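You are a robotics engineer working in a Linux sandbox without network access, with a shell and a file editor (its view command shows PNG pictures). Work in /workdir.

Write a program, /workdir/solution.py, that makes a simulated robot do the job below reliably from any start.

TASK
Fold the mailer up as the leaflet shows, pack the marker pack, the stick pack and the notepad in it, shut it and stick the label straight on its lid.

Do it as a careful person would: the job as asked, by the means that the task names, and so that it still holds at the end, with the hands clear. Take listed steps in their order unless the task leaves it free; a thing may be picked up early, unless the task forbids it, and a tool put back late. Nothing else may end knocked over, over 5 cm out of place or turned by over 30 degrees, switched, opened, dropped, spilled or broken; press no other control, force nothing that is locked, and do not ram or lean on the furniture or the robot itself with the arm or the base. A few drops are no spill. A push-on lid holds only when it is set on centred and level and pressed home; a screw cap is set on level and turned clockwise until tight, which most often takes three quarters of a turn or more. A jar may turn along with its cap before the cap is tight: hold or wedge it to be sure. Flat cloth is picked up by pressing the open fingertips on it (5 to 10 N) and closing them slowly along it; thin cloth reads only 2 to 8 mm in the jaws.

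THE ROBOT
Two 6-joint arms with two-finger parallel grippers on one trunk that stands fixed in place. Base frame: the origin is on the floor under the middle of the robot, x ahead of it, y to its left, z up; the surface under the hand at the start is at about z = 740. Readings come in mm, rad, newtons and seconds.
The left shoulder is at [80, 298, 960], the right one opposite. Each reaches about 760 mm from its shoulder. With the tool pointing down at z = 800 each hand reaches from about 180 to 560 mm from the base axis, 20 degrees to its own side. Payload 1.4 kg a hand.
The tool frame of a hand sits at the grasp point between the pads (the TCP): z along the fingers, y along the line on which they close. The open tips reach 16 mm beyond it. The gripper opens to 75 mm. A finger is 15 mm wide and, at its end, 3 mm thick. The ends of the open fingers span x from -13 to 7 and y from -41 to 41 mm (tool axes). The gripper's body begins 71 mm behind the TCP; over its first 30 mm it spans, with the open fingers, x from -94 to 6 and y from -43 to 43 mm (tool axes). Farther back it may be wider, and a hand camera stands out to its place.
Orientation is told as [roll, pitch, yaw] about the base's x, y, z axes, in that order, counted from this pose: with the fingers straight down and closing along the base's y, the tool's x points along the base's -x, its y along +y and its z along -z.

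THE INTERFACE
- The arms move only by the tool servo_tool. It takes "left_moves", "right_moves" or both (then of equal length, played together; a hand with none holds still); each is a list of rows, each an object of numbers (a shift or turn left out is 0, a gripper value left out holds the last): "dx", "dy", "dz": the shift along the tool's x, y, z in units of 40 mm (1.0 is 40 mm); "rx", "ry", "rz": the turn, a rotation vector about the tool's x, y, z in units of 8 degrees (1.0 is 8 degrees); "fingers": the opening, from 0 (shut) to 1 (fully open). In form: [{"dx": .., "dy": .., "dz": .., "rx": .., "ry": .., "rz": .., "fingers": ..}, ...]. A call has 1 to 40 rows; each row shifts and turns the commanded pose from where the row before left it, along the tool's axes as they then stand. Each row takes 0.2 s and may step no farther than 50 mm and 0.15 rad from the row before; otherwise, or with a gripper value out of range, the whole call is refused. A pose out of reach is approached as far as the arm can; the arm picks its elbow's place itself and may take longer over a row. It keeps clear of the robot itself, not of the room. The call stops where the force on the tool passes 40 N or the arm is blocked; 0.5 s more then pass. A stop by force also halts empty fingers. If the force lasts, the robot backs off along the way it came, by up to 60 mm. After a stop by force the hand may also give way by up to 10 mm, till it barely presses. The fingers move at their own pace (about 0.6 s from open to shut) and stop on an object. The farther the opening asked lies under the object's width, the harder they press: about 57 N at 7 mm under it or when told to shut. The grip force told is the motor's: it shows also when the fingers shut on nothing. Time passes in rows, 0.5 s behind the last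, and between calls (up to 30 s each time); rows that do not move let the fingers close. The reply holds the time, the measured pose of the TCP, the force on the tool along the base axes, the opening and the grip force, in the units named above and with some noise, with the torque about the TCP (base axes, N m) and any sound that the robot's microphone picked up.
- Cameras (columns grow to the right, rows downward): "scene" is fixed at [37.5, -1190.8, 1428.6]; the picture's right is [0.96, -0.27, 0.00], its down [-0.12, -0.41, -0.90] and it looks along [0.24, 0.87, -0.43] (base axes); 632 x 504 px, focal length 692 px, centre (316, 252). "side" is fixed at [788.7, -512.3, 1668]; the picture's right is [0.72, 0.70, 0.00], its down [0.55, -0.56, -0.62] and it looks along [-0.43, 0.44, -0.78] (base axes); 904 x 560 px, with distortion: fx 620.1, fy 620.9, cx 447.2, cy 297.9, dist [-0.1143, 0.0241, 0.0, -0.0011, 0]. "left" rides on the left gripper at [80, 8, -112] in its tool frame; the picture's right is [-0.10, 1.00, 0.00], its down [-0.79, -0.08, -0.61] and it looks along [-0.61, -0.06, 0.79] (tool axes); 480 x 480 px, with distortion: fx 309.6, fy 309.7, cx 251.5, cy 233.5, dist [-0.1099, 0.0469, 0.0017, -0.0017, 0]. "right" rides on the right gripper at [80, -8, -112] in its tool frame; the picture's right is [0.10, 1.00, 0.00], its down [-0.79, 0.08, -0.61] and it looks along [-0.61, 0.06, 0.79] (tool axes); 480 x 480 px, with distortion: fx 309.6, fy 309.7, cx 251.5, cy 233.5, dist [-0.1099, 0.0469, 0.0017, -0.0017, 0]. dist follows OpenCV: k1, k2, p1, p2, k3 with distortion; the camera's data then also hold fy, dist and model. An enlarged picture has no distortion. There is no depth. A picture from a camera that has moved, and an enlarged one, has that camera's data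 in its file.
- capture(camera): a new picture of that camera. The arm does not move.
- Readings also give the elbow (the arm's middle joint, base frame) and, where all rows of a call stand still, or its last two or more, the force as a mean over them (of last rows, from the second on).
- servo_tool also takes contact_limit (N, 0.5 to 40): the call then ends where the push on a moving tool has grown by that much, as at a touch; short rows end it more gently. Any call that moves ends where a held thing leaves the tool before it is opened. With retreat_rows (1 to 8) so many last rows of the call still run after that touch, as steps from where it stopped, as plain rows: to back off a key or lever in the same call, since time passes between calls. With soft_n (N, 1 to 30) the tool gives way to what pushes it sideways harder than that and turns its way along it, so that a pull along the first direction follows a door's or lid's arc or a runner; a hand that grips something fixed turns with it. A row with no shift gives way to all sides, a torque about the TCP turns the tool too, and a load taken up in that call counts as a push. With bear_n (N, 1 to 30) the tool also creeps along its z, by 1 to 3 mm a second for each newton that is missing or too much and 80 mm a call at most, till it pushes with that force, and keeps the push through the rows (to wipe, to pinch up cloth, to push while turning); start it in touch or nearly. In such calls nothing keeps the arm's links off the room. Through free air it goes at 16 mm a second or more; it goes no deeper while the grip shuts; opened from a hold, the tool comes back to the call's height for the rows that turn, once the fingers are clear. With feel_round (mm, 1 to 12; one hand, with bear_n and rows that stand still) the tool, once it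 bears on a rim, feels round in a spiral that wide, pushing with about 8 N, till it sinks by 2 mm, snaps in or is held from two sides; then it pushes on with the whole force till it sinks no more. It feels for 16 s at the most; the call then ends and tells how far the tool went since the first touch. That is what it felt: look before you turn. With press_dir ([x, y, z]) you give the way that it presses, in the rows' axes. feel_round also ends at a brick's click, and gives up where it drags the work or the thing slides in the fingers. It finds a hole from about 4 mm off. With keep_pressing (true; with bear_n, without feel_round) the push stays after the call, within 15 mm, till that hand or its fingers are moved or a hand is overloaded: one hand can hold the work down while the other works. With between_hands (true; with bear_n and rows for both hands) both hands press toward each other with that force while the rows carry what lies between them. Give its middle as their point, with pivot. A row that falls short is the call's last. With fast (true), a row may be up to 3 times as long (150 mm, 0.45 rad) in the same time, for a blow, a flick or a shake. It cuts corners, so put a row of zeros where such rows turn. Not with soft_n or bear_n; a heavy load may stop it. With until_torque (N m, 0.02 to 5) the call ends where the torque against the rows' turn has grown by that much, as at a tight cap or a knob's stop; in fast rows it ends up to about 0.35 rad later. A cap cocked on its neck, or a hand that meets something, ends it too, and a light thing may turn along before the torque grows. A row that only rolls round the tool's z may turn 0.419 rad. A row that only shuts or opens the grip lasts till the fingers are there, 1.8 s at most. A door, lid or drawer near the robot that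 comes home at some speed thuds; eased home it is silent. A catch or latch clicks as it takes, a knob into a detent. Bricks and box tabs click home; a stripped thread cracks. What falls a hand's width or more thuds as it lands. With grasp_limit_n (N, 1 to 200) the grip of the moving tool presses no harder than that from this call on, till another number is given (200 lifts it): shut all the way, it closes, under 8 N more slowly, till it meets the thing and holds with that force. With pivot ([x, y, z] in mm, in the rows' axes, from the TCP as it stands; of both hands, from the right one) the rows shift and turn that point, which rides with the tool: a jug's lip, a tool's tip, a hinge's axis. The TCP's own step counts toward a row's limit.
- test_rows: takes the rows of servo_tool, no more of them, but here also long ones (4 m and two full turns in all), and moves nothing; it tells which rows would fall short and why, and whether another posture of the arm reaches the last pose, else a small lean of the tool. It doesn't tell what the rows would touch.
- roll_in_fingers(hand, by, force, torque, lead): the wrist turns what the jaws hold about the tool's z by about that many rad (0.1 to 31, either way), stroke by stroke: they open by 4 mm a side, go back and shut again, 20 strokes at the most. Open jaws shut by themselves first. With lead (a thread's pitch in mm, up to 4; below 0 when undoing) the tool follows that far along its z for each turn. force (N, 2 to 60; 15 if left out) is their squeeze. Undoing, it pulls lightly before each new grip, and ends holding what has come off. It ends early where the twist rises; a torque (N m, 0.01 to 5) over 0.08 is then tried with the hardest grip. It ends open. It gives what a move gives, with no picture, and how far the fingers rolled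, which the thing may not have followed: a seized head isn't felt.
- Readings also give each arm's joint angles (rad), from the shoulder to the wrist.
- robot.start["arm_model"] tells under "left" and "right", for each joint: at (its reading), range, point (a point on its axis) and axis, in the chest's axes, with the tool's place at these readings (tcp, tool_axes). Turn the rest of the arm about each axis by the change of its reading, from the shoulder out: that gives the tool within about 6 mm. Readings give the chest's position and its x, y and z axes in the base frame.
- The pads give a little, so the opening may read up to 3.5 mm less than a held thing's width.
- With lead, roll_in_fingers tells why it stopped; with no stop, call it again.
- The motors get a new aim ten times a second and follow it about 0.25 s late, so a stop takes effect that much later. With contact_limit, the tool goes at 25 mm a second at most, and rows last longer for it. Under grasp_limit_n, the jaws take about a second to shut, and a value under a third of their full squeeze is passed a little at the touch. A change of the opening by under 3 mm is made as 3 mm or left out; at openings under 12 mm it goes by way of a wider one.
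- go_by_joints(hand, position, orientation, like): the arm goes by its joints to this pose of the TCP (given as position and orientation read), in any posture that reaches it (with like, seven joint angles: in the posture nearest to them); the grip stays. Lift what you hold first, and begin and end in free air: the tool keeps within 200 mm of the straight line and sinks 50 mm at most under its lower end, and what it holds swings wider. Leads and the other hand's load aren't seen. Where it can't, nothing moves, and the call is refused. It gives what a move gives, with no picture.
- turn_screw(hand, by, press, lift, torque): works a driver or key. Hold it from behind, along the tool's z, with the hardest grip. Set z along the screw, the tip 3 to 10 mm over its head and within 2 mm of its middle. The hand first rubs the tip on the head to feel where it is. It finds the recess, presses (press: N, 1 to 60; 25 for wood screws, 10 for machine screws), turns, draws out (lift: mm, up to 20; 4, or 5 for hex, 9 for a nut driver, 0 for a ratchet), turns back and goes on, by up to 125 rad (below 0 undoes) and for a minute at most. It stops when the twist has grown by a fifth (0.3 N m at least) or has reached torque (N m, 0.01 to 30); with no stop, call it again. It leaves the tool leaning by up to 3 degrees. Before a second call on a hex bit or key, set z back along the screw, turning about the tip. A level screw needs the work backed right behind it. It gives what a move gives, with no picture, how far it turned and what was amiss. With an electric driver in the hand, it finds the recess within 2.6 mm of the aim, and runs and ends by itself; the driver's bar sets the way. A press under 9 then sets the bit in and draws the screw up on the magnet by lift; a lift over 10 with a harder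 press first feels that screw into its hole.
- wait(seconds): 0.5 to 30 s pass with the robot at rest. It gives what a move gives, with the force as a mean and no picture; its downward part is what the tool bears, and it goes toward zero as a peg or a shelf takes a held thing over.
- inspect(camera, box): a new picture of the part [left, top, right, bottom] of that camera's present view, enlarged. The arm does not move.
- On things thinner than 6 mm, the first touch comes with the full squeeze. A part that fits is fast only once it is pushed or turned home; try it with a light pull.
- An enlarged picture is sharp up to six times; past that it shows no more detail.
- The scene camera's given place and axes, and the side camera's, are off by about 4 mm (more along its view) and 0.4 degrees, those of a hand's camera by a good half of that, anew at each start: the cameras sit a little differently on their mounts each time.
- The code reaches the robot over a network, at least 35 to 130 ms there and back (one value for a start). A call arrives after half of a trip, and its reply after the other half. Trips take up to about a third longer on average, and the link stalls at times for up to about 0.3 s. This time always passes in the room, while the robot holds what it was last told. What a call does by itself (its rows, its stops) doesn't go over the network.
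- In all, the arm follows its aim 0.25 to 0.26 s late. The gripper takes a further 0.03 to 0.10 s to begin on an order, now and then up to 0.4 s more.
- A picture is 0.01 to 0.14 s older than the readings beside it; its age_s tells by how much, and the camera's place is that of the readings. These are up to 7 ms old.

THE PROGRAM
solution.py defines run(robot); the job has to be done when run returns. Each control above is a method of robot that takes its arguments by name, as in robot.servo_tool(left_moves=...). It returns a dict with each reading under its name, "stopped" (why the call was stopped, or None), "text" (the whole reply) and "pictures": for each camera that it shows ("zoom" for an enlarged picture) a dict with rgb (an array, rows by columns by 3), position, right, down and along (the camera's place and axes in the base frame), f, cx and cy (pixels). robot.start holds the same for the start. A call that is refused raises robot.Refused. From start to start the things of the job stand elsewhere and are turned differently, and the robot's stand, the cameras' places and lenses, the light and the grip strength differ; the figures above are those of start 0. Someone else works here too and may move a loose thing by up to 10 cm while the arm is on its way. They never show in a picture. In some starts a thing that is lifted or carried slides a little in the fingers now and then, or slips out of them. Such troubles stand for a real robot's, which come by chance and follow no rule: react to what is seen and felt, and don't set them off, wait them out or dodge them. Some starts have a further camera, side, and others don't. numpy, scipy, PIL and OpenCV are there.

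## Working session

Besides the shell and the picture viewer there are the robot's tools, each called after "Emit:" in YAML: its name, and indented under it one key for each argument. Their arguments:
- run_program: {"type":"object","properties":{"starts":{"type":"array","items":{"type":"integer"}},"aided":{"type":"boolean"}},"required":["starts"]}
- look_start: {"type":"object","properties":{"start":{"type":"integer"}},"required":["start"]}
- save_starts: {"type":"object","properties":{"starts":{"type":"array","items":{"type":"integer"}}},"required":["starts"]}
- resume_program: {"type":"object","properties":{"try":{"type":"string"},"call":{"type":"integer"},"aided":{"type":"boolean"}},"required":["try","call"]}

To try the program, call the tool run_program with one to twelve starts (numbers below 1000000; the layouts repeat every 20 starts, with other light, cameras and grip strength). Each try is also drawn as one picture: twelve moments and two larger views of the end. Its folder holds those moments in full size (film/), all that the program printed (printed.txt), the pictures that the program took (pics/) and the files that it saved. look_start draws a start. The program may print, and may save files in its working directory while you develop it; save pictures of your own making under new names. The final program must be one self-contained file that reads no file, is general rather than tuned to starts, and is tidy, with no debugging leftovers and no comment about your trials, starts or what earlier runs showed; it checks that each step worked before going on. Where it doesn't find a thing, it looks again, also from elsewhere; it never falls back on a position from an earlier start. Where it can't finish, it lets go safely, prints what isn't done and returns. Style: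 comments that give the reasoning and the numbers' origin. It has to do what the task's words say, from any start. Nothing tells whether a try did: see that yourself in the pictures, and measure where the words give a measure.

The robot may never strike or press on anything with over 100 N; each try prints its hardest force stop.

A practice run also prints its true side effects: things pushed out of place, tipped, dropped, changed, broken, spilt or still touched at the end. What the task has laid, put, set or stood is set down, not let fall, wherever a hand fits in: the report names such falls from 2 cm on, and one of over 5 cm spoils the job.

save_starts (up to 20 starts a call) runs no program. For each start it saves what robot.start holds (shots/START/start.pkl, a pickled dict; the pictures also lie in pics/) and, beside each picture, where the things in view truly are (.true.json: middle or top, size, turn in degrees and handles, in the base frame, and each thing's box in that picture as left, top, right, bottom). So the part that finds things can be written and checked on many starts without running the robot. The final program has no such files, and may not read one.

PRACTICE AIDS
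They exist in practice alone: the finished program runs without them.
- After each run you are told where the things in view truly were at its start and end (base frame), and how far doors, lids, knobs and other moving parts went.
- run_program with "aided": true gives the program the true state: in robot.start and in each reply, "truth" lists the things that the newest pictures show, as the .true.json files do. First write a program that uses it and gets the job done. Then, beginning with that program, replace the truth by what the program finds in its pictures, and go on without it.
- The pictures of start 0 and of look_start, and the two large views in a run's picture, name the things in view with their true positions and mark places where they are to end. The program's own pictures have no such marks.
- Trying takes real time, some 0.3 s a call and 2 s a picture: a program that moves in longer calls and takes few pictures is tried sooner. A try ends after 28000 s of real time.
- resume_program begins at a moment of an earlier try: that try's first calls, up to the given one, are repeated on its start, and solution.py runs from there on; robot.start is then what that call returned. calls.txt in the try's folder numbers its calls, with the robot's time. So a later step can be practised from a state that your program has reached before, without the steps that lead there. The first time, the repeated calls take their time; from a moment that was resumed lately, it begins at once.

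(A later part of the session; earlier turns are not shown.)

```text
truly, at the start (base frame, mm): mailer middle [293.0, 50.0, 741.0], turned -97.0 degrees; marker pack middle [367.0, 360.0, 750.0], turned -5.0 degrees; mailer inside top [297.0, 50.0, 743.0], turned -97.0 degrees; stick pack middle [522.0, 384.0, 750.0], turned 75.0 degrees; notepad middle [349.0, 489.0, 749.0], turned 118.0 degrees; label middle [268.0, -364.0, 815.0], turned -70.0 degrees; mailer right outer wall middle [275.0, -85.0, 741.0], turned to 0.0 degrees (shut 90.0, open 0.0); mailer front wall middle [197.0, 63.0, 741.0], turned to 0.0 degrees (shut 90.0, open 0.0); mailer left inner wall middle [319.0, 256.0, 741.0], turned to 0.0 degrees (shut 90.0, open 0.0); mailer right front ear middle [182.0, -65.0, 741.0], turned to -0.0 degrees (shut 90.0, open 0.0); mailer right wall top middle [271.0, -120.0, 741.0], turned to 0.0 degrees (shut 90.0, open 0.0); mailer back wall middle [389.0, 38.0, 741.0], turned to -0.0 degrees (shut 90.0, open 0.0); mailer right back ear middle [371.0, -89.0, 741.0], turned to 0.0 degrees (shut 90.0, open 0.0); mailer left wall top middle [315.0, 221.0, 741.0], turned to 0.0 degrees (shut 90.0, open 0.0); mailer right inner wall middle [266.0, -155.0, 741.0], turned to 0.0 degrees (shut 90.0, open 0.0); mailer left outer wall middle [310.0, 185.0, 741.0], turned to 0.0 degrees (shut 90.0, open 0.0)
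truly, at the end (base frame, mm): mailer middle [446.0, 23.0, 741.0], turned -78.0 degrees; marker pack middle [480.0, 29.0, 753.0], turned -77.0 degrees; mailer inside top [450.0, 24.0, 743.0], turned -78.0 degrees; stick pack middle [426.0, 27.0, 753.0], turned 102.0 degrees; notepad middle [447.0, 23.0, 773.0], turned -78.0 degrees; label middle [453.0, 3.0, 806.0], turned -76.0 degrees; label feeder middle [306.0, -350.0, 777.0], turned -70.0 degrees; mailer left wall top middle [424.0, 121.0, 807.0], turned to 86.8 degrees (shut 90.0, open 0.0); mailer left front ear middle [390.0, 113.0, 773.0], turned to 89.6 degrees (shut 90.0, open 0.0); mailer left outer wall middle [424.0, 124.0, 774.0], turned to 89.6 degrees (shut 90.0, open 0.0); mailer left inner wall middle [425.0, 118.0, 775.0], turned to 92.6 degrees (shut 90.0, open 0.0); mailer left lid wing middle [427.0, 112.0, 780.0], turned to 94.2 degrees (shut 90.0, open 0.0); mailer left back ear middle [458.0, 129.0, 772.0], turned to 89.6 degrees (shut 90.0, open 0.0); mailer right front ear middle [433.0, -82.0, 773.0], turned to 89.6 degrees (shut 90.0, open 0.0); mailer right wall top middle [467.0, -74.0, 806.0], turned to 92.3 degrees (shut 90.0, open 0.0); mailer right outer wall middle [468.0, -78.0, 774.0], turned to 89.6 degrees (shut 90.0, open 0.0)
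truly, parts that move: mailer right outer wall turns from 90 (shut) to 0 (open) degrees: 0 at the start, 0 to 90.6 on the way, 89.6 at the end; mailer front wall turns from 90 (shut) to 0 (open) degrees: 0 at the start, 0 to 152.1 on the way, 89.4 at the end; mailer left inner wall turns from 90 (shut) to 0 (open) degrees: 0 at the start, 0 to 129.5 on the way, 92.6 at the end; mailer right front ear turns from 90 (shut) to 0 (open) degrees: -0 at the start, -48.9 to 157.9 on the way, 89.6 at the end; mailer right wall top turns from 90 (shut) to 0 (open) degrees: 0 at the start, 0 to 93.8 on the way, 92.3 at the end; mailer back wall turns from 90 (shut) to 0 (open) degrees: -0 at the start, -0 to 91.2 on the way, 90.6 at the end; mailer right back ear turns from 90 (shut) to 0 (open) degrees: 0 at the start, 0 to 155.8 on the way, 89.6 at the end; mailer left wall top turns from 90 (shut) to 0 (open) degrees: 0 at the start, -0.1 to 88.3 on the way, 86.8 at the end

start 32: the program ran to its end; ended at 251 s after 130 calls; force stops 0; side effects: none; picture: runs/101_start32/film.png
truly, at the start (base frame, mm): mailer middle [433.0, 134.0, 741.0], turned 136.0 degrees; marker pack middle [467.0, 450.0, 750.0], turned -79.0 degrees; mailer inside top [430.0, 131.0, 743.0], turned 136.0 degrees; stick pack middle [200.0, 309.0, 750.0], turned -99.0 degrees; notepad middle [276.0, 427.0, 749.0], turned -102.0 degrees; label middle [352.0, -286.0, 815.0], turned -63.0 degrees; label feeder middle [388.0, -268.0, 777.0], turned -63.0 degrees; mailer right front ear middle [407.0, 292.0, 741.0], turned to -0.0 degrees (shut 90.0, open 0.0); mailer right inner wall middle [284.0, 278.0, 741.0], turned to 0.0 degrees (shut 90.0, open 0.0); mailer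 right wall top middle [310.0, 254.0, 741.0], turned to 0.0 degrees (shut 90.0, open 0.0); mailer right outer wall middle [335.0, 229.0, 741.0], turned to 0.0 degrees (shut 90.0, open 0.0); mailer right back ear middle [274.0, 155.0, 741.0], turned to 0.0 degrees (shut 90.0, open 0.0); mailer front wall middle [500.0, 203.0, 741.0], turned to 0.0 degrees (shut 90.0, open 0.0); mailer left lid wing middle [382.0, -85.0, 741.0], turned to 0.0 degrees (shut 90.0, open 0.0); mailer tuck flap middle [236.0, -69.0, 741.0], turned to -0.0 degrees (shut 90.0, open 0.0); mailer back wall middle [366.0, 65.0, 741.0], turned to -0.0 degrees (shut 90.0, open 0.0)
truly, at the end (base frame, mm): mailer middle [433.0, 134.0, 741.0], turned 136.0 degrees; marker pack middle [467.0, 450.0, 750.0], turned -79.0 degrees; mailer inside top [430.0, 131.0, 743.0], turned 136.0 degrees; stick pack middle [200.0, 309.0, 750.0], turned -99.0 degrees; notepad middle [276.0, 427.0, 749.0], turned -102.0 degrees; label middle [352.0, -286.0, 815.0], turned -63.0 degrees; label feeder middle [388.0, -268.0, 777.0], turned -63.0 degrees; mailer right inner wall middle [284.0, 278.0, 741.0], turned to 0.0 degrees (shut 90.0, open 0.0); mailer right wall top middle [310.0, 254.0, 741.0], turned to 0.0 degrees (shut 90.0, open 0.0); mailer right outer wall middle [335.0, 229.0, 741.0], turned to 0.0 degrees (shut 90.0, open 0.0); mailer right front ear middle [407.0, 292.0, 741.0], turned to -0.0 degrees (shut 90.0, open 0.0); mailer right back ear middle [274.0, 155.0, 741.0], turned to 0.0 degrees (shut 90.0, open 0.0); mailer front wall middle [500.0, 203.0, 741.0], turned to 0.0 degrees (shut 90.0, open 0.0); mailer right lid wing middle [215.0, 77.0, 741.0], turned to 0.0 degrees (shut 90.0, open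 0.0); mailer left lid wing middle [382.0, -85.0, 741.0], turned to 0.0 degrees (shut 90.0, open 0.0); mailer tuck flap middle [236.0, -69.0, 741.0], turned to -0.0 degrees (shut 90.0, open 0.0)
truly, parts that move: mailer right front ear turns from 90 (shut) to 0 (open) degrees: -0 at the start, -0 to -0 on the way, -0 at the end; mailer right inner wall turns from 90 (shut) to 0 (open) degrees: 0 at the start, 0 to 0 on the way, 0 at the end; mailer right wall top turns from 90 (shut) to 0 (open) degrees: 0 at the start, 0 to 0 on the way, 0 at the end; mailer right outer wall turns from 90 (shut) to 0 (open) degrees: 0 at the start, 0 to 0 on the way, 0 at the end; mailer right back ear turns from 90 (shut) to 0 (open) degrees: 0 at the start, 0 to 0 on the way, 0 at the end; mailer front wall turns from 90 (shut) to 0 (open) degrees: 0 at the start, 0 to 0 on the way, 0 at the end; mailer left lid wing turns from 90 (shut) to 0 (open) degrees: 0 at the start, 0 to 0 on the way, 0 at the end; mailer tuck flap turns from 90 (shut) to 0 (open) degrees: -0 at the start, -0 to -0 on the way, -0 at the end

start 34: the program ran to its end; ended at 1611 s after 952 calls; force stops 0; side effects: none; picture: runs/101_start34/film.png
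truly, at the start (base frame, mm): mailer middle [448.0, 75.0, 741.0], turned -79.0 degrees; marker pack middle [699.0, 331.0, 750.0], turned -55.0 degrees; mailer inside top [451.0, 76.0, 743.0], turned -79.0 degrees; stick pack middle [575.0, 340.0, 750.0], turned -163.0 degrees; notepad middle [391.0, 382.0, 749.0], turned -98.0 degrees; label middle [639.0, -242.0, 815.0], turned -122.0 degrees; mailer left inner wall middle [408.0, 278.0, 741.0], turned to 0.0 degrees (shut 90.0, open 0.0); mailer left wall top middle [414.0, 244.0, 741.0], turned to 0.0 degrees (shut 90.0, open 0.0); mailer right front ear middle [379.0, -69.0, 741.0], turned to -0.0 degrees (shut 90.0, open 0.0); mailer left outer wall middle [421.0, 209.0, 741.0], turned to 0.0 degrees (shut 90.0, open 0.0); mailer left front ear middle [329.0, 183.0, 741.0], turned to -0.0 degrees (shut 90.0, open 0.0); mailer front wall middle [353.0, 57.0, 741.0], turned to 0.0 degrees (shut 90.0, open 0.0); mailer left back ear middle [516.0, 220.0, 741.0], turned to 0.0 degrees (shut 90.0, open 0.0); mailer right outer wall middle [474.0, -58.0, 741.0], turned to 0.0 degrees (shut 90.0, open 0.0); mailer right wall top middle [481.0, -93.0, 741.0], turned to 0.0 degrees (shut 90.0, open 0.0); mailer right inner wall middle [488.0, -128.0, 741.0], turned to 0.0 degrees (shut 90.0, open 0.0)
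truly, at the end (base frame, mm): mailer middle [450.0, 26.0, 741.0], turned -75.0 degrees; marker pack middle [482.0, 34.0, 753.0], turned -75.0 degrees; mailer inside top [454.0, 27.0, 743.0], turned -75.0 degrees; stick pack middle [432.0, 23.0, 753.0], turned 105.0 degrees; notepad middle [449.0, 27.0, 773.0], turned 105.0 degrees; label middle [455.0, 8.0, 806.0], turned -77.0 degrees; mailer left wall top middle [424.0, 123.0, 807.0], turned to 88.2 degrees (shut 90.0, open 0.0); mailer left front ear middle [390.0, 114.0, 773.0], turned to 89.6 degrees (shut 90.0, open 0.0); mailer left outer wall middle [424.0, 126.0, 774.0], turned to 89.6 degrees (shut 90.0, open 0.0); mailer left inner wall middle [425.0, 120.0, 775.0], turned to 91.2 degrees (shut 90.0, open 0.0); mailer left lid wing middle [428.0, 113.0, 780.0], turned to 94.8 degrees (shut 90.0, open 0.0); mailer left back ear middle [458.0, 132.0, 772.0], turned to 89.6 degrees (shut 90.0, open 0.0); mailer right front ear middle [441.0, -80.0, 773.0], turned to 89.6 degrees (shut 90.0, open 0.0); mailer right wall top middle [475.0, -71.0, 806.0], turned to 93.2 degrees (shut 90.0, open 0.0); mailer right outer wall middle [476.0, -74.0, 774.0], turned to 89.6 degrees (shut 90.0, open 0.0); mailer right inner wall middle [474.0, -67.0, 774.0], turned to 86.2 degrees (shut 90.0, open 0.0)
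truly, parts that move: mailer left inner wall turns from 90 (shut) to 0 (open) degrees: 0 at the start, 0 to 128.8 on the way, 91.2 at the end; mailer left wall top turns from 90 (shut) to 0 (open) degrees: 0 at the start, -0.1 to 89.5 on the way, 88.2 at the end; mailer right front ear turns from 90 (shut) to 0 (open) degrees: -0 at the start, -35 to 157.1 on the way, 89.6 at the end; mailer left outer wall turns from 90 (shut) to 0 (open) degrees: 0 at the start, 0 to 90.5 on the way, 89.6 at the end; mailer left front ear turns from 90 (shut) to 0 (open) degrees: -0 at the start, -35 to 157.4 on the way, 89.6 at the end; mailer front wall turns from 90 (shut) to 0 (open) degrees: 0 at the start, -0.1 to 148.7 on the way, 89.4 at the end; mailer left back ear turns from 90 (shut) to 0 (open) degrees: 0 at the start, 0 to 156.6 on the way, 89.6 at the end; mailer right outer wall turns from 90 (shut) to 0 (open) degrees: 0 at the start, 0 to 90.5 on the way, 89.6 at the end

start 36: the program ran to its end; ended at 247 s after 163 calls; force stops 0; side effects: none; picture: runs/101_start36/film.png
truly, at the start (base frame, mm): mailer middle [456.0, 111.0, 741.0], turned -111.0 degrees; marker pack middle [626.0, 427.0, 750.0], turned 85.0 degrees; mailer inside top [460.0, 109.0, 743.0], turned -111.0 degrees; stick pack middle [388.0, 360.0, 750.0], turned 128.0 degrees; notepad middle [677.0, 264.0, 749.0], turned 146.0 degrees; label middle [419.0, -369.0, 815.0], turned -82.0 degrees; mailer left front ear middle [413.0, 265.0, 741.0], turned to -0.0 degrees (shut 90.0, open 0.0); mailer right front ear middle [322.0, 24.0, 741.0], turned to -0.0 degrees (shut 90.0, open 0.0); mailer right inner wall middle [383.0, -83.0, 741.0], turned to 0.0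 degrees (shut 90.0, open 0.0); mailer right wall top middle [395.0, -50.0, 741.0], turned to 0.0 degrees (shut 90.0, open 0.0); mailer right outer wall middle [408.0, -16.0, 741.0], turned to 0.0 degrees (shut 90.0, open 0.0); mailer front wall middle [366.0, 145.0, 741.0], turned to 0.0 degrees (shut 90.0, open 0.0); mailer left outer wall middle [505.0, 238.0, 741.0], turned to 0.0 degrees (shut 90.0, open 0.0); mailer left wall top middle [518.0, 271.0, 741.0], turned to 0.0 degrees (shut 90.0, open 0.0); mailer left inner wall middle [530.0, 304.0, 741.0], turned to 0.0 degrees (shut 90.0, open 0.0); mailer right back ear middle [500.0, -43.0, 741.0], turned to 0.0 degrees (shut 90.0, open 0.0)
truly, at the end (base frame, mm): mailer middle [456.0, 111.0, 741.0], turned -111.0 degrees; marker pack middle [626.0, 427.0, 750.0], turned 85.0 degrees; mailer inside top [460.0, 109.0, 743.0], turned -111.0 degrees; stick pack middle [389.0, 407.0, 750.0], turned -30.0 degrees; notepad middle [677.0, 264.0, 749.0], turned 146.0 degrees; label middle [419.0, -369.0, 815.0], turned -82.0 degrees; label feeder middle [459.0, -363.0, 777.0], turned -82.0 degrees; mailer left front ear middle [413.0, 265.0, 741.0], turned to -0.0 degrees (shut 90.0, open 0.0); mailer front wall middle [366.0, 145.0, 741.0], turned to 0.0 degrees (shut 90.0, open 0.0); mailer left outer wall middle [505.0, 238.0, 741.0], turned to 0.0 degrees (shut 90.0, open 0.0); mailer left wall top middle [518.0, 271.0, 741.0], turned to 0.0 degrees (shut 90.0, open 0.0); mailer left inner wall middle [530.0, 304.0, 741.0], turned to 0.0 degrees (shut 90.0, open 0.0); mailer right inner wall middle [383.0, -83.0, 741.0], turned to 0.0 degrees (shut 90.0, open 0.0); mailer right wall top middle [395.0, -50.0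, 741.0], turned to 0.0 degrees (shut 90.0, open 0.0); mailer right front ear middle [322.0, 24.0, 741.0], turned to -0.0 degrees (shut 90.0, open 0.0); mailer left back ear middle [591.0, 197.0, 741.0], turned to 0.0 degrees (shut 90.0, open 0.0)
truly, parts that move: mailer left front ear turns from 90 (shut) to 0 (open) degrees: -0 at the start, -0 to -0 on the way, -0 at the end; mailer right front ear turns from 90 (shut) to 0 (open) degrees: -0 at the start, -0 to -0 on the way, -0 at the end; mailer right inner wall turns from 90 (shut) to 0 (open) degrees: 0 at the start, 0 to 0 on the way, 0 at the end; mailer right wall top turns from 90 (shut) to 0 (open) degrees: 0 at the start, 0 to 0 on the way, 0 at the end; mailer right outer wall turns from 90 (shut) to 0 (open) degrees: 0 at the start, 0 to 0 on the way, 0 at the end; mailer front wall turns from 90 (shut) to 0 (open) degrees: 0 at the start, 0 to 0 on the way, 0 at the end; mailer left outer wall turns from 90 (shut) to 0 (open) degrees: 0 at the start, 0 to 0 on the way, 0 at the end; mailer left wall top turns from 90 (shut) to 0 (open) degrees: 0 at the start, 0 to 0 on the way, 0 at the end

start 37: the program ran to its end; ended at 1297 s after 671 calls; force stops 0; side effects: none; picture: runs/101_start37/film.png
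truly, at the start (base frame, mm): mailer middle [371.0, 85.0, 741.0], turned -163.0 degrees; marker pack middle [402.0, 383.0, 750.0], turned 83.0 degrees; mailer inside top [372.0, 81.0, 743.0], turned -163.0 degrees; stick pack middle [519.0, 501.0, 750.0], turned -72.0 degrees; notepad middle [234.0, 285.0, 749.0], turned 57.0 degrees; label middle [289.0, -285.0, 815.0], turned -99.0 degrees; label feeder middle [329.0, -292.0, 777.0], turned -99.0 degrees; mailer front wall middle [343.0, 177.0, 741.0], turned to 0.0 degrees (shut 90.0, open 0.0); mailer right front ear middle [220.0, 139.0, 741.0], turned to -0.0 degrees (shut 90.0, open 0.0); mailer left front ear middle [466.0, 214.0, 741.0], turned to -0.0 degrees (shut 90.0, open 0.0); mailer tuck flap middle [454.0, -185.0, 741.0], turned to -0.0 degrees (shut 90.0, open 0.0); mailer right lid wing middle [316.0, -133.0, 741.0], turned to 0.0 degrees (shut 90.0, open 0.0); mailer right outer wall middle [241.0, 45.0, 741.0], turned to -0.0 degrees (shut 90.0, open 0.0); mailer lid middle [427.0, -98.0, 741.0], turned to 0.0 degrees (shut 90.0, open 0.0); mailer left outer wall middle [501.0, 125.0, 741.0], turned to 0.0 degrees (shut 90.0, open 0.0); mailer left wall top middle [535.0, 135.0, 741.0], turned to 0.0 degrees (shut 90.0, open 0.0)
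truly, at the end (base frame, mm): mailer middle [367.0, 30.0, 757.0], turned -82.0 degrees; marker pack middle [389.0, 431.0, 750.0], turned 92.0 degrees; mailer inside top [371.0, 31.0, 758.0], turned -82.0 degrees; stick pack middle [519.0, 501.0, 750.0], turned -72.0 degrees; notepad middle [291.0, 412.0, 749.0], turned 59.0 degrees; label middle [289.0, -285.0, 815.0], turned -99.0 degrees; label feeder middle [329.0, -292.0, 777.0], turned -99.0 degrees; mailer left inner wall middle [357.0, 213.0, 814.0], turned to 34.4 degrees (shut 90.0, open 0.0); mailer left wall top middle [351.0, 196.0, 784.0], turned to 6.4 degrees (shut 90.0, open 0.0); mailer left outer wall middle [352.0, 163.0, 770.0], turned to 23.6 degrees (shut 90.0, open 0.0); mailer right inner wall middle [405.0, -154.0, 805.0], turned to 39.9 degrees (shut 90.0, open 0.0); mailer left front ear middle [326.0, 125.0, 798.0], turned to 91.0 degrees (shut 90.0, open 0.0); mailer right wall top middle [395.0, -136.0, 777.0], turned to 3.8 degrees (shut 90.0, open 0.0); mailer left back ear middle [446.0, 142.0, 770.0], turned to 90.1 degrees (shut 90.0, open 0.0); mailer right front ear middle [354.0, -73.0, 798.0], turned to 88.8 degrees (shut 90.0, open 0.0); mailer right outer wall middle [388.0, -103.0, 767.0], turned to 17.0 degrees (shut 90.0, open 0.0)
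truly, parts that move: mailer front wall turns from 90 (shut) to 0 (open) degrees: 0 at the start, 0 to 147.9 on the way, 87.5 at the end; mailer right front ear turns from 90 (shut) to 0 (open) degrees: -0 at the start, -31.8 to 157 on the way, 88.8 at the end; mailer left front ear turns from 90 (shut) to 0 (open) degrees: -0 at the start, -31.8 to 157.9 on the way, 91 at the end; mailer tuck flap turns from 90 (shut) to 0 (open) degrees: -0 at the start, -0 to -0 on the way, 0 at the end; mailer right lid wing turns from 90 (shut) to 0 (open) degrees: 0 at the start, 0 to 0.1 on the way, 0.1 at the end; mailer right outer wall turns from 90 (shut) to 0 (open) degrees: -0 at the start, -0 to 40.5 on the way, 17 at the end; mailer lid turns from 90 (shut) to 0 (open) degrees: 0 at the start, -0.5 to 0.1 on the way, 0 at the end; mailer left outer wall turns from 90 (shut) to 0 (open) degrees: 0 at the start, 0 to 51.1 on the way, 23.6 at the end

start 22: the program ran to its end; ended at 1651 s after 968 calls; force stops 0; side effects: none; picture: runs/101_start22/film.png
truly, at the start (base frame, mm): mailer middle [383.0, 50.0, 741.0], turned -91.0 degrees; marker pack middle [549.0, 373.0, 750.0], turned 176.0 degrees; mailer inside top [387.0, 50.0, 743.0], turned -91.0 degrees; stick pack middle [503.0, 534.0, 750.0], turned -147.0 degrees; notepad middle [352.0, 505.0, 749.0], turned 48.0 degrees; label middle [478.0, -359.0, 815.0], turned -59.0 degrees; mailer front wall middle [287.0, 51.0, 741.0], turned to 0.0 degrees (shut 90.0, open 0.0); mailer left front ear middle [290.0, 180.0, 741.0], turned to -0.0 degrees (shut 90.0, open 0.0); mailer right front ear middle [286.0, -78.0, 741.0], turned to -0.0 degrees (shut 90.0, open 0.0); mailer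 left inner wall middle [386.0, 257.0, 741.0], turned to 0.0 degrees (shut 90.0, open 0.0); mailer left wall top middle [385.0, 221.0, 741.0], turned to 0.0 degrees (shut 90.0, open 0.0); mailer left outer wall middle [385.0, 186.0, 741.0], turned to 0.0 degrees (shut 90.0, open 0.0); mailer right outer wall middle [381.0, -86.0, 741.0], turned to 0.0 degrees (shut 90.0, open 0.0); mailer right wall top middle [380.0, -122.0, 741.0], turned to 0.0 degrees (shut 90.0, open 0.0); mailer left back ear middle [480.0, 177.0, 741.0], turned to 0.0 degrees (shut 90.0, open 0.0); mailer right inner wall middle [380.0, -158.0, 741.0], turned to 0.0 degrees (shut 90.0, open 0.0)
truly, at the end (base frame, mm): mailer middle [446.0, 25.0, 741.0], turned -75.0 degrees; marker pack middle [480.0, 36.0, 753.0], turned 107.0 degrees; mailer inside top [450.0, 26.0, 743.0], turned -75.0 degrees; stick pack middle [427.0, 23.0, 753.0], turned 106.0 degrees; notepad middle [449.0, 27.0, 773.0], turned -75.0 degrees; label middle [453.0, 5.0, 806.0], turned -75.0 degrees; label feeder middle [512.0, -338.0, 777.0], turned -59.0 degrees; mailer left wall top middle [421.0, 122.0, 807.0], turned to 88.0 degrees (shut 90.0, open 0.0); mailer left front ear middle [386.0, 113.0, 773.0], turned to 89.6 degrees (shut 90.0, open 0.0); mailer left outer wall middle [420.0, 125.0, 774.0], turned to 89.6 degrees (shut 90.0, open 0.0); mailer left inner wall middle [422.0, 118.0, 775.0], turned to 91.3 degrees (shut 90.0, open 0.0); mailer left lid wing middle [424.0, 112.0, 780.0], turned to 95.1 degrees (shut 90.0, open 0.0); mailer left back ear middle [455.0, 131.0, 772.0], turned to 89.6 degrees (shut 90.0, open 0.0); mailer right front ear middle [437.0, -81.0, 773.0], turned to 89.6 degrees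 (shut 90.0, open 0.0); mailer right wall top middle [472.0, -72.0, 807.0], turned to 86.8 degrees (shut 90.0, open 0.0); mailer right outer wall middle [473.0, -75.0, 774.0], turned to 89.6 degrees (shut 90.0, open 0.0)
truly, parts that move: mailer front wall turns from 90 (shut) to 0 (open) degrees: 0 at the start, 0 to 152.7 on the way, 89.4 at the end; mailer left front ear turns from 90 (shut) to 0 (open) degrees: -0 at the start, -50.8 to 157.4 on the way, 89.6 at the end; mailer right front ear turns from 90 (shut) to 0 (open) degrees: -0 at the start, -50.8 to 158.4 on the way, 89.6 at the end; mailer left inner wall turns from 90 (shut) to 0 (open) degrees: 0 at the start, 0 to 127.6 on the way, 91.3 at the end; mailer left wall top turns from 90 (shut) to 0 (open) degrees: 0 at the start, 0 to 89 on the way, 88 at the end; mailer left outer wall turns from 90 (shut) to 0 (open) degrees: 0 at the start, 0 to 90.5 on the way, 89.6 at the end; mailer right outer wall turns from 90 (shut) to 0 (open) degrees: 0 at the start, 0 to 90.5 on the way, 89.6 at the end; mailer right wall top turns from 90 (shut) to 0 (open) degrees: 0 at the start, 0 to 88.4 on the way, 86.8 at the end

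start 29: the program ran to its end; ended at 1795 s after 1044 calls; force stops 0; side effects: none; picture: runs/101_start29/film.png
truly, at the start (base frame, mm): mailer middle [457.0, -36.0, 741.0], turned 125.0 degrees; marker pack middle [607.0, 297.0, 750.0], turned 131.0 degrees; mailer inside top [454.0, -38.0, 743.0], turned 125.0 degrees; stick pack middle [335.0, 258.0, 750.0], turned -106.0 degrees; notepad middle [605.0, 156.0, 749.0], turned 139.0 degrees; label middle [457.0, -408.0, 815.0], turned -78.0 degrees; mailer right inner wall middle [339.0, 134.0, 741.0], turned to 0.0 degrees (shut 90.0, open 0.0); mailer right lid wing middle [233.0, -51.0, 741.0], turned to 0.0 degrees (shut 90.0, open 0.0); mailer right wall top middle [359.0, 105.0, 741.0], turned to 0.0 degrees (shut 90.0, open 0.0); mailer lid middle [300.0, -146.0, 741.0], turned to 0.0 degrees (shut 90.0, open 0.0); mailer right outer wall middle [379.0, 75.0, 741.0], turned to 0.0 degrees (shut 90.0, open 0.0); mailer tuck flap middle [225.0, -198.0, 741.0], turned to -0.0 degrees (shut 90.0, open 0.0); mailer right back ear middle [305.0, 15.0, 741.0], turned to 0.0 degrees (shut 90.0, open 0.0); mailer back wall middle [378.0, -91.0, 741.0], turned to -0.0 degrees (shut 90.0, open 0.0); mailer right front ear middle [462.0, 124.0, 741.0], turned to -0.0 degrees (shut 90.0, open 0.0); mailer left lid wing middle [366.0, -242.0, 741.0], turned to 0.0 degrees (shut 90.0, open 0.0)
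truly, at the end (base frame, mm): mailer middle [452.0, 21.0, 741.0], turned -76.0 degrees; marker pack middle [481.0, 45.0, 753.0], turned 103.0 degrees; mailer inside top [456.0, 22.0, 743.0], turned -76.0 degrees; stick pack middle [435.0, 13.0, 753.0], turned 105.0 degrees; notepad middle [450.0, 22.0, 773.0], turned 105.0 degrees; label middle [458.0, 0.0, 806.0], turned -76.0 degrees; label feeder middle [497.0, -399.0, 777.0], turned -78.0 degrees; mailer left wall top middle [428.0, 118.0, 807.0], turned to 87.7 degrees (shut 90.0, open 0.0); mailer left front ear middle [393.0, 109.0, 773.0], turned to 89.6 degrees (shut 90.0, open 0.0); mailer left outer wall middle [427.0, 121.0, 774.0], turned to 89.6 degrees (shut 90.0, open 0.0); mailer left inner wall middle [428.0, 114.0, 775.0], turned to 91.7 degrees (shut 90.0, open 0.0); mailer left lid wing middle [431.0, 108.0, 780.0], turned to 93.7 degrees (shut 90.0, open 0.0); mailer left back ear middle [461.0, 126.0, 772.0], turned to 89.6 degrees (shut 90.0, open 0.0); mailer right front ear middle [443.0, -85.0, 773.0], turned to 89.6 degrees (shut 90.0, open 0.0); mailer right wall top middle [477.0, -76.0, 806.0], turned to 93.1 degrees (shut 90.0, open 0.0); mailer right outer wall middle [478.0, -80.0, 774.0], turned to 89.6 degrees (shut 90.0, open 0.0)
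truly, parts that move: mailer right inner wall turns from 90 (shut) to 0 (open) degrees: 0 at the start, 0 to 130 on the way, 86.3 at the end; mailer right lid wing turns from 90 (shut) to 0 (open) degrees: 0 at the start, -0.1 to 162.6 on the way, 95.5 at the end; mailer right wall top turns from 90 (shut) to 0 (open) degrees: 0 at the start, -0.2 to 93.7 on the way, 93.1 at the end; mailer lid turns from 90 (shut) to 0 (open) degrees: 0 at the start, -23.7 to 91.5 on the way, 91.5 at the end; mailer right outer wall turns from 90 (shut) to 0 (open) degrees: 0 at the start, 0 to 90.5 on the way, 89.6 at the end; mailer tuck flap turns from 90 (shut) to 0 (open) degrees: -0 at the start, -0 to 117 on the way, 88.1 at the end; mailer right back ear turns from 90 (shut) to 0 (open) degrees: 0 at the start, 0 to 158.9 on the way, 89.6 at the end; mailer back wall turns from 90 (shut) to 0 (open) degrees: -0 at the start, -0 to 91 on the way, 90.6 at the end

start 30: the program ran to its end; ended at 4934 s after 2595 calls; force stops 13, the hardest at 53 N; side effects: wj label is still touched; picture: runs/101_start30/film.png
truly, at the start (base frame, mm): mailer middle [316.0, 62.0, 741.0], turned -89.0 degrees; marker pack middle [381.0, 367.0, 750.0], turned 177.0 degrees; mailer inside top [320.0, 62.0, 743.0], turned -89.0 degrees; stick pack middle [303.0, 461.0, 750.0], turned 122.0 degrees; notepad middle [573.0, 278.0, 749.0], turned -10.0 degrees; label middle [529.0, -198.0, 815.0], turned -88.0 degrees; mailer right front ear middle [224.0, -69.0, 741.0], turned to -0.0 degrees (shut 90.0, open 0.0); mailer right outer wall middle [319.0, -74.0, 741.0], turned to 0.0 degrees (shut 90.0, open 0.0); mailer front wall middle [220.0, 59.0, 741.0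], turned to 0.0 degrees (shut 90.0, open 0.0); mailer right wall top middle [320.0, -110.0, 741.0], turned to 0.0 degrees (shut 90.0, open 0.0); mailer left inner wall middle [311.0, 269.0, 741.0], turned to 0.0 degrees (shut 90.0, open 0.0); mailer right inner wall middle [321.0, -145.0, 741.0], turned to 0.0 degrees (shut 90.0, open 0.0); mailer left wall top middle [312.0, 234.0, 741.0], turned to 0.0 degrees (shut 90.0, open 0.0); mailer right back ear middle [414.0, -65.0, 741.0], turned to 0.0 degrees (shut 90.0, open 0.0); mailer back wall middle [413.0, 64.0, 741.0], turned to -0.0 degrees (shut 90.0, open 0.0); mailer left outer wall middle [313.0, 198.0, 741.0], turned to 0.0 degrees (shut 90.0, open 0.0)
truly, at the end (base frame, mm): mailer middle [697.0, 72.0, 741.0], turned -107.0 degrees; marker pack middle [720.0, 40.0, 753.0], turned 75.0 degrees; mailer inside top [701.0, 71.0, 743.0], turned -107.0 degrees; stick pack middle [643.0, 37.0, 753.0], turned 73.0 degrees; notepad middle [645.0, 29.0, 773.0], turned -107.0 degrees; label middle [361.0, -262.0, 1004.0], turned 47.0 degrees; label feeder middle [585.0, -247.0, 777.0], turned -93.0 degrees; mailer tuck flap middle [637.0, 90.0, 865.0], turned to 65.6 degrees (shut 90.0, open 0.0)
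truly, parts that move: mailer right front ear turns from 90 (shut) to 0 (open) degrees: -0 at the start, -30.3 to 158.4 on the way, 89.6 at the end; mailer right outer wall turns from 90 (shut) to 0 (open) degrees: 0 at the start, 0 to 90.5 on the way, 89.6 at the end; mailer front wall turns from 90 (shut) to 0 (open) degrees: 0 at the start, 0 to 147.6 on the way, 90.3 at the end; mailer right wall top turns from 90 (shut) to 0 (open) degrees: 0 at the start, -0.2 to 93.7 on the way, 87 at the end; mailer left inner wall turns from 90 (shut) to 0 (open) degrees: 0 at the start, 0 to 110.2 on the way, 84.9 at the end; mailer right inner wall turns from 90 (shut) to 0 (open) degrees: 0 at the start, 0 to 129.3 on the way, 92.4 at the end; mailer left wall top turns from 90 (shut) to 0 (open) degrees: 0 at the start, 0 to 95.3 on the way, 94.4 at the end; mailer right back ear turns from 90 (shut) to 0 (open) degrees: 0 at the start, 0 to 157.8 on the way, 89.6 at the end

start 38: the program ran to its end; ended at 1734 s after 972 calls; force stops 0; side effects: none; picture: runs/101_start38/film.png
truly, at the start (base frame, mm): mailer middle [407.0, -6.0, 741.0], turned -97.0 degrees; marker pack middle [486.0, 372.0, 750.0], turned 124.0 degrees; mailer inside top [411.0, -7.0, 743.0], turned -97.0 degrees; stick pack middle [638.0, 286.0, 750.0], turned -115.0 degrees; notepad middle [339.0, 298.0, 749.0], turned -50.0 degrees; label middle [462.0, -426.0, 815.0], turned -115.0 degrees; mailer left front ear middle [327.0, 132.0, 741.0], turned to -0.0 degrees (shut 90.0, open 0.0); mailer left wall top middle [427.0, 164.0, 741.0], turned to 0.0 degrees (shut 90.0, open 0.0); mailer left inner wall middle [431.0, 200.0, 741.0], turned to 0.0 degrees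 (shut 90.0, open 0.0); mailer left outer wall middle [423.0, 129.0, 741.0], turned to 0.0 degrees (shut 90.0, open 0.0); mailer front wall middle [312.0, 5.0, 741.0], turned to 0.0 degrees (shut 90.0, open 0.0); mailer left back ear middle [517.0, 111.0, 741.0], turned to 0.0 degrees (shut 90.0, open 0.0); label feeder middle [499.0, -443.0, 777.0], turned -115.0 degrees; mailer right inner wall middle [384.0, -212.0, 741.0], turned to 0.0 degrees (shut 90.0, open 0.0); mailer back wall middle [504.0, -17.0, 741.0], turned to -0.0 degrees (shut 90.0, open 0.0); mailer right wall top middle [388.0, -177.0, 741.0], turned to 0.0 degrees (shut 90.0, open 0.0)
truly, at the end (base frame, mm): mailer middle [454.0, 20.0, 741.0], turned -74.0 degrees; marker pack middle [484.0, 28.0, 753.0], turned 106.0 degrees; mailer inside top [458.0, 21.0, 743.0], turned -74.0 degrees; stick pack middle [431.0, 20.0, 753.0], turned -74.0 degrees; notepad middle [450.0, 21.0, 773.0], turned 106.0 degrees; label middle [456.0, -1.0, 806.0], turned -72.0 degrees; label feeder middle [499.0, -443.0, 777.0], turned -115.0 degrees; mailer left wall top middle [426.0, 116.0, 807.0], turned to 88.1 degrees (shut 90.0, open 0.0); mailer left front ear middle [392.0, 106.0, 773.0], turned to 89.6 degrees (shut 90.0, open 0.0); mailer left outer wall middle [425.0, 120.0, 774.0], turned to 89.6 degrees (shut 90.0, open 0.0); mailer left inner wall middle [427.0, 113.0, 775.0], turned to 91.3 degrees (shut 90.0, open 0.0); mailer left lid wing middle [429.0, 106.0, 780.0], turned to 95.8 degrees (shut 90.0, open 0.0); mailer left back ear middle [459.0, 126.0, 772.0], turned to 89.6 degrees (shut 90.0, open 0.0); mailer right front ear middle [447.0, -86.0, 773.0], turned to 89.6 degrees (shut 90.0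, open 0.0); mailer right wall top middle [481.0, -76.0, 807.0], turned to 87.9 degrees (shut 90.0, open 0.0); mailer right outer wall middle [482.0, -79.0, 774.0], turned to 89.6 degrees (shut 90.0, open 0.0)
truly, parts that move: mailer left front ear turns from 90 (shut) to 0 (open) degrees: -0 at the start, -47.5 to 158.2 on the way, 89.6 at the end; mailer left wall top turns from 90 (shut) to 0 (open) degrees: 0 at the start, 0 to 89.6 on the way, 88.1 at the end; mailer left inner wall turns from 90 (shut) to 0 (open) degrees: 0 at the start, 0 to 127.8 on the way, 91.3 at the end; mailer left outer wall turns from 90 (shut) to 0 (open) degrees: 0 at the start, 0 to 90.5 on the way, 89.6 at the end; mailer front wall turns from 90 (shut) to 0 (open) degrees: 0 at the start, 0 to 151.8 on the way, 89.4 at the end; mailer left back ear turns from 90 (shut) to 0 (open) degrees: 0 at the start, 0 to 158.9 on the way, 89.6 at the end; mailer right inner wall turns from 90 (shut) to 0 (open) degrees: 0 at the start, 0 to 129.8 on the way, 91.5 at the end; mailer back wall turns from 90 (shut) to 0 (open) degrees: -0 at the start, -0 to 91.2 on the way, 90.6 at the end
```

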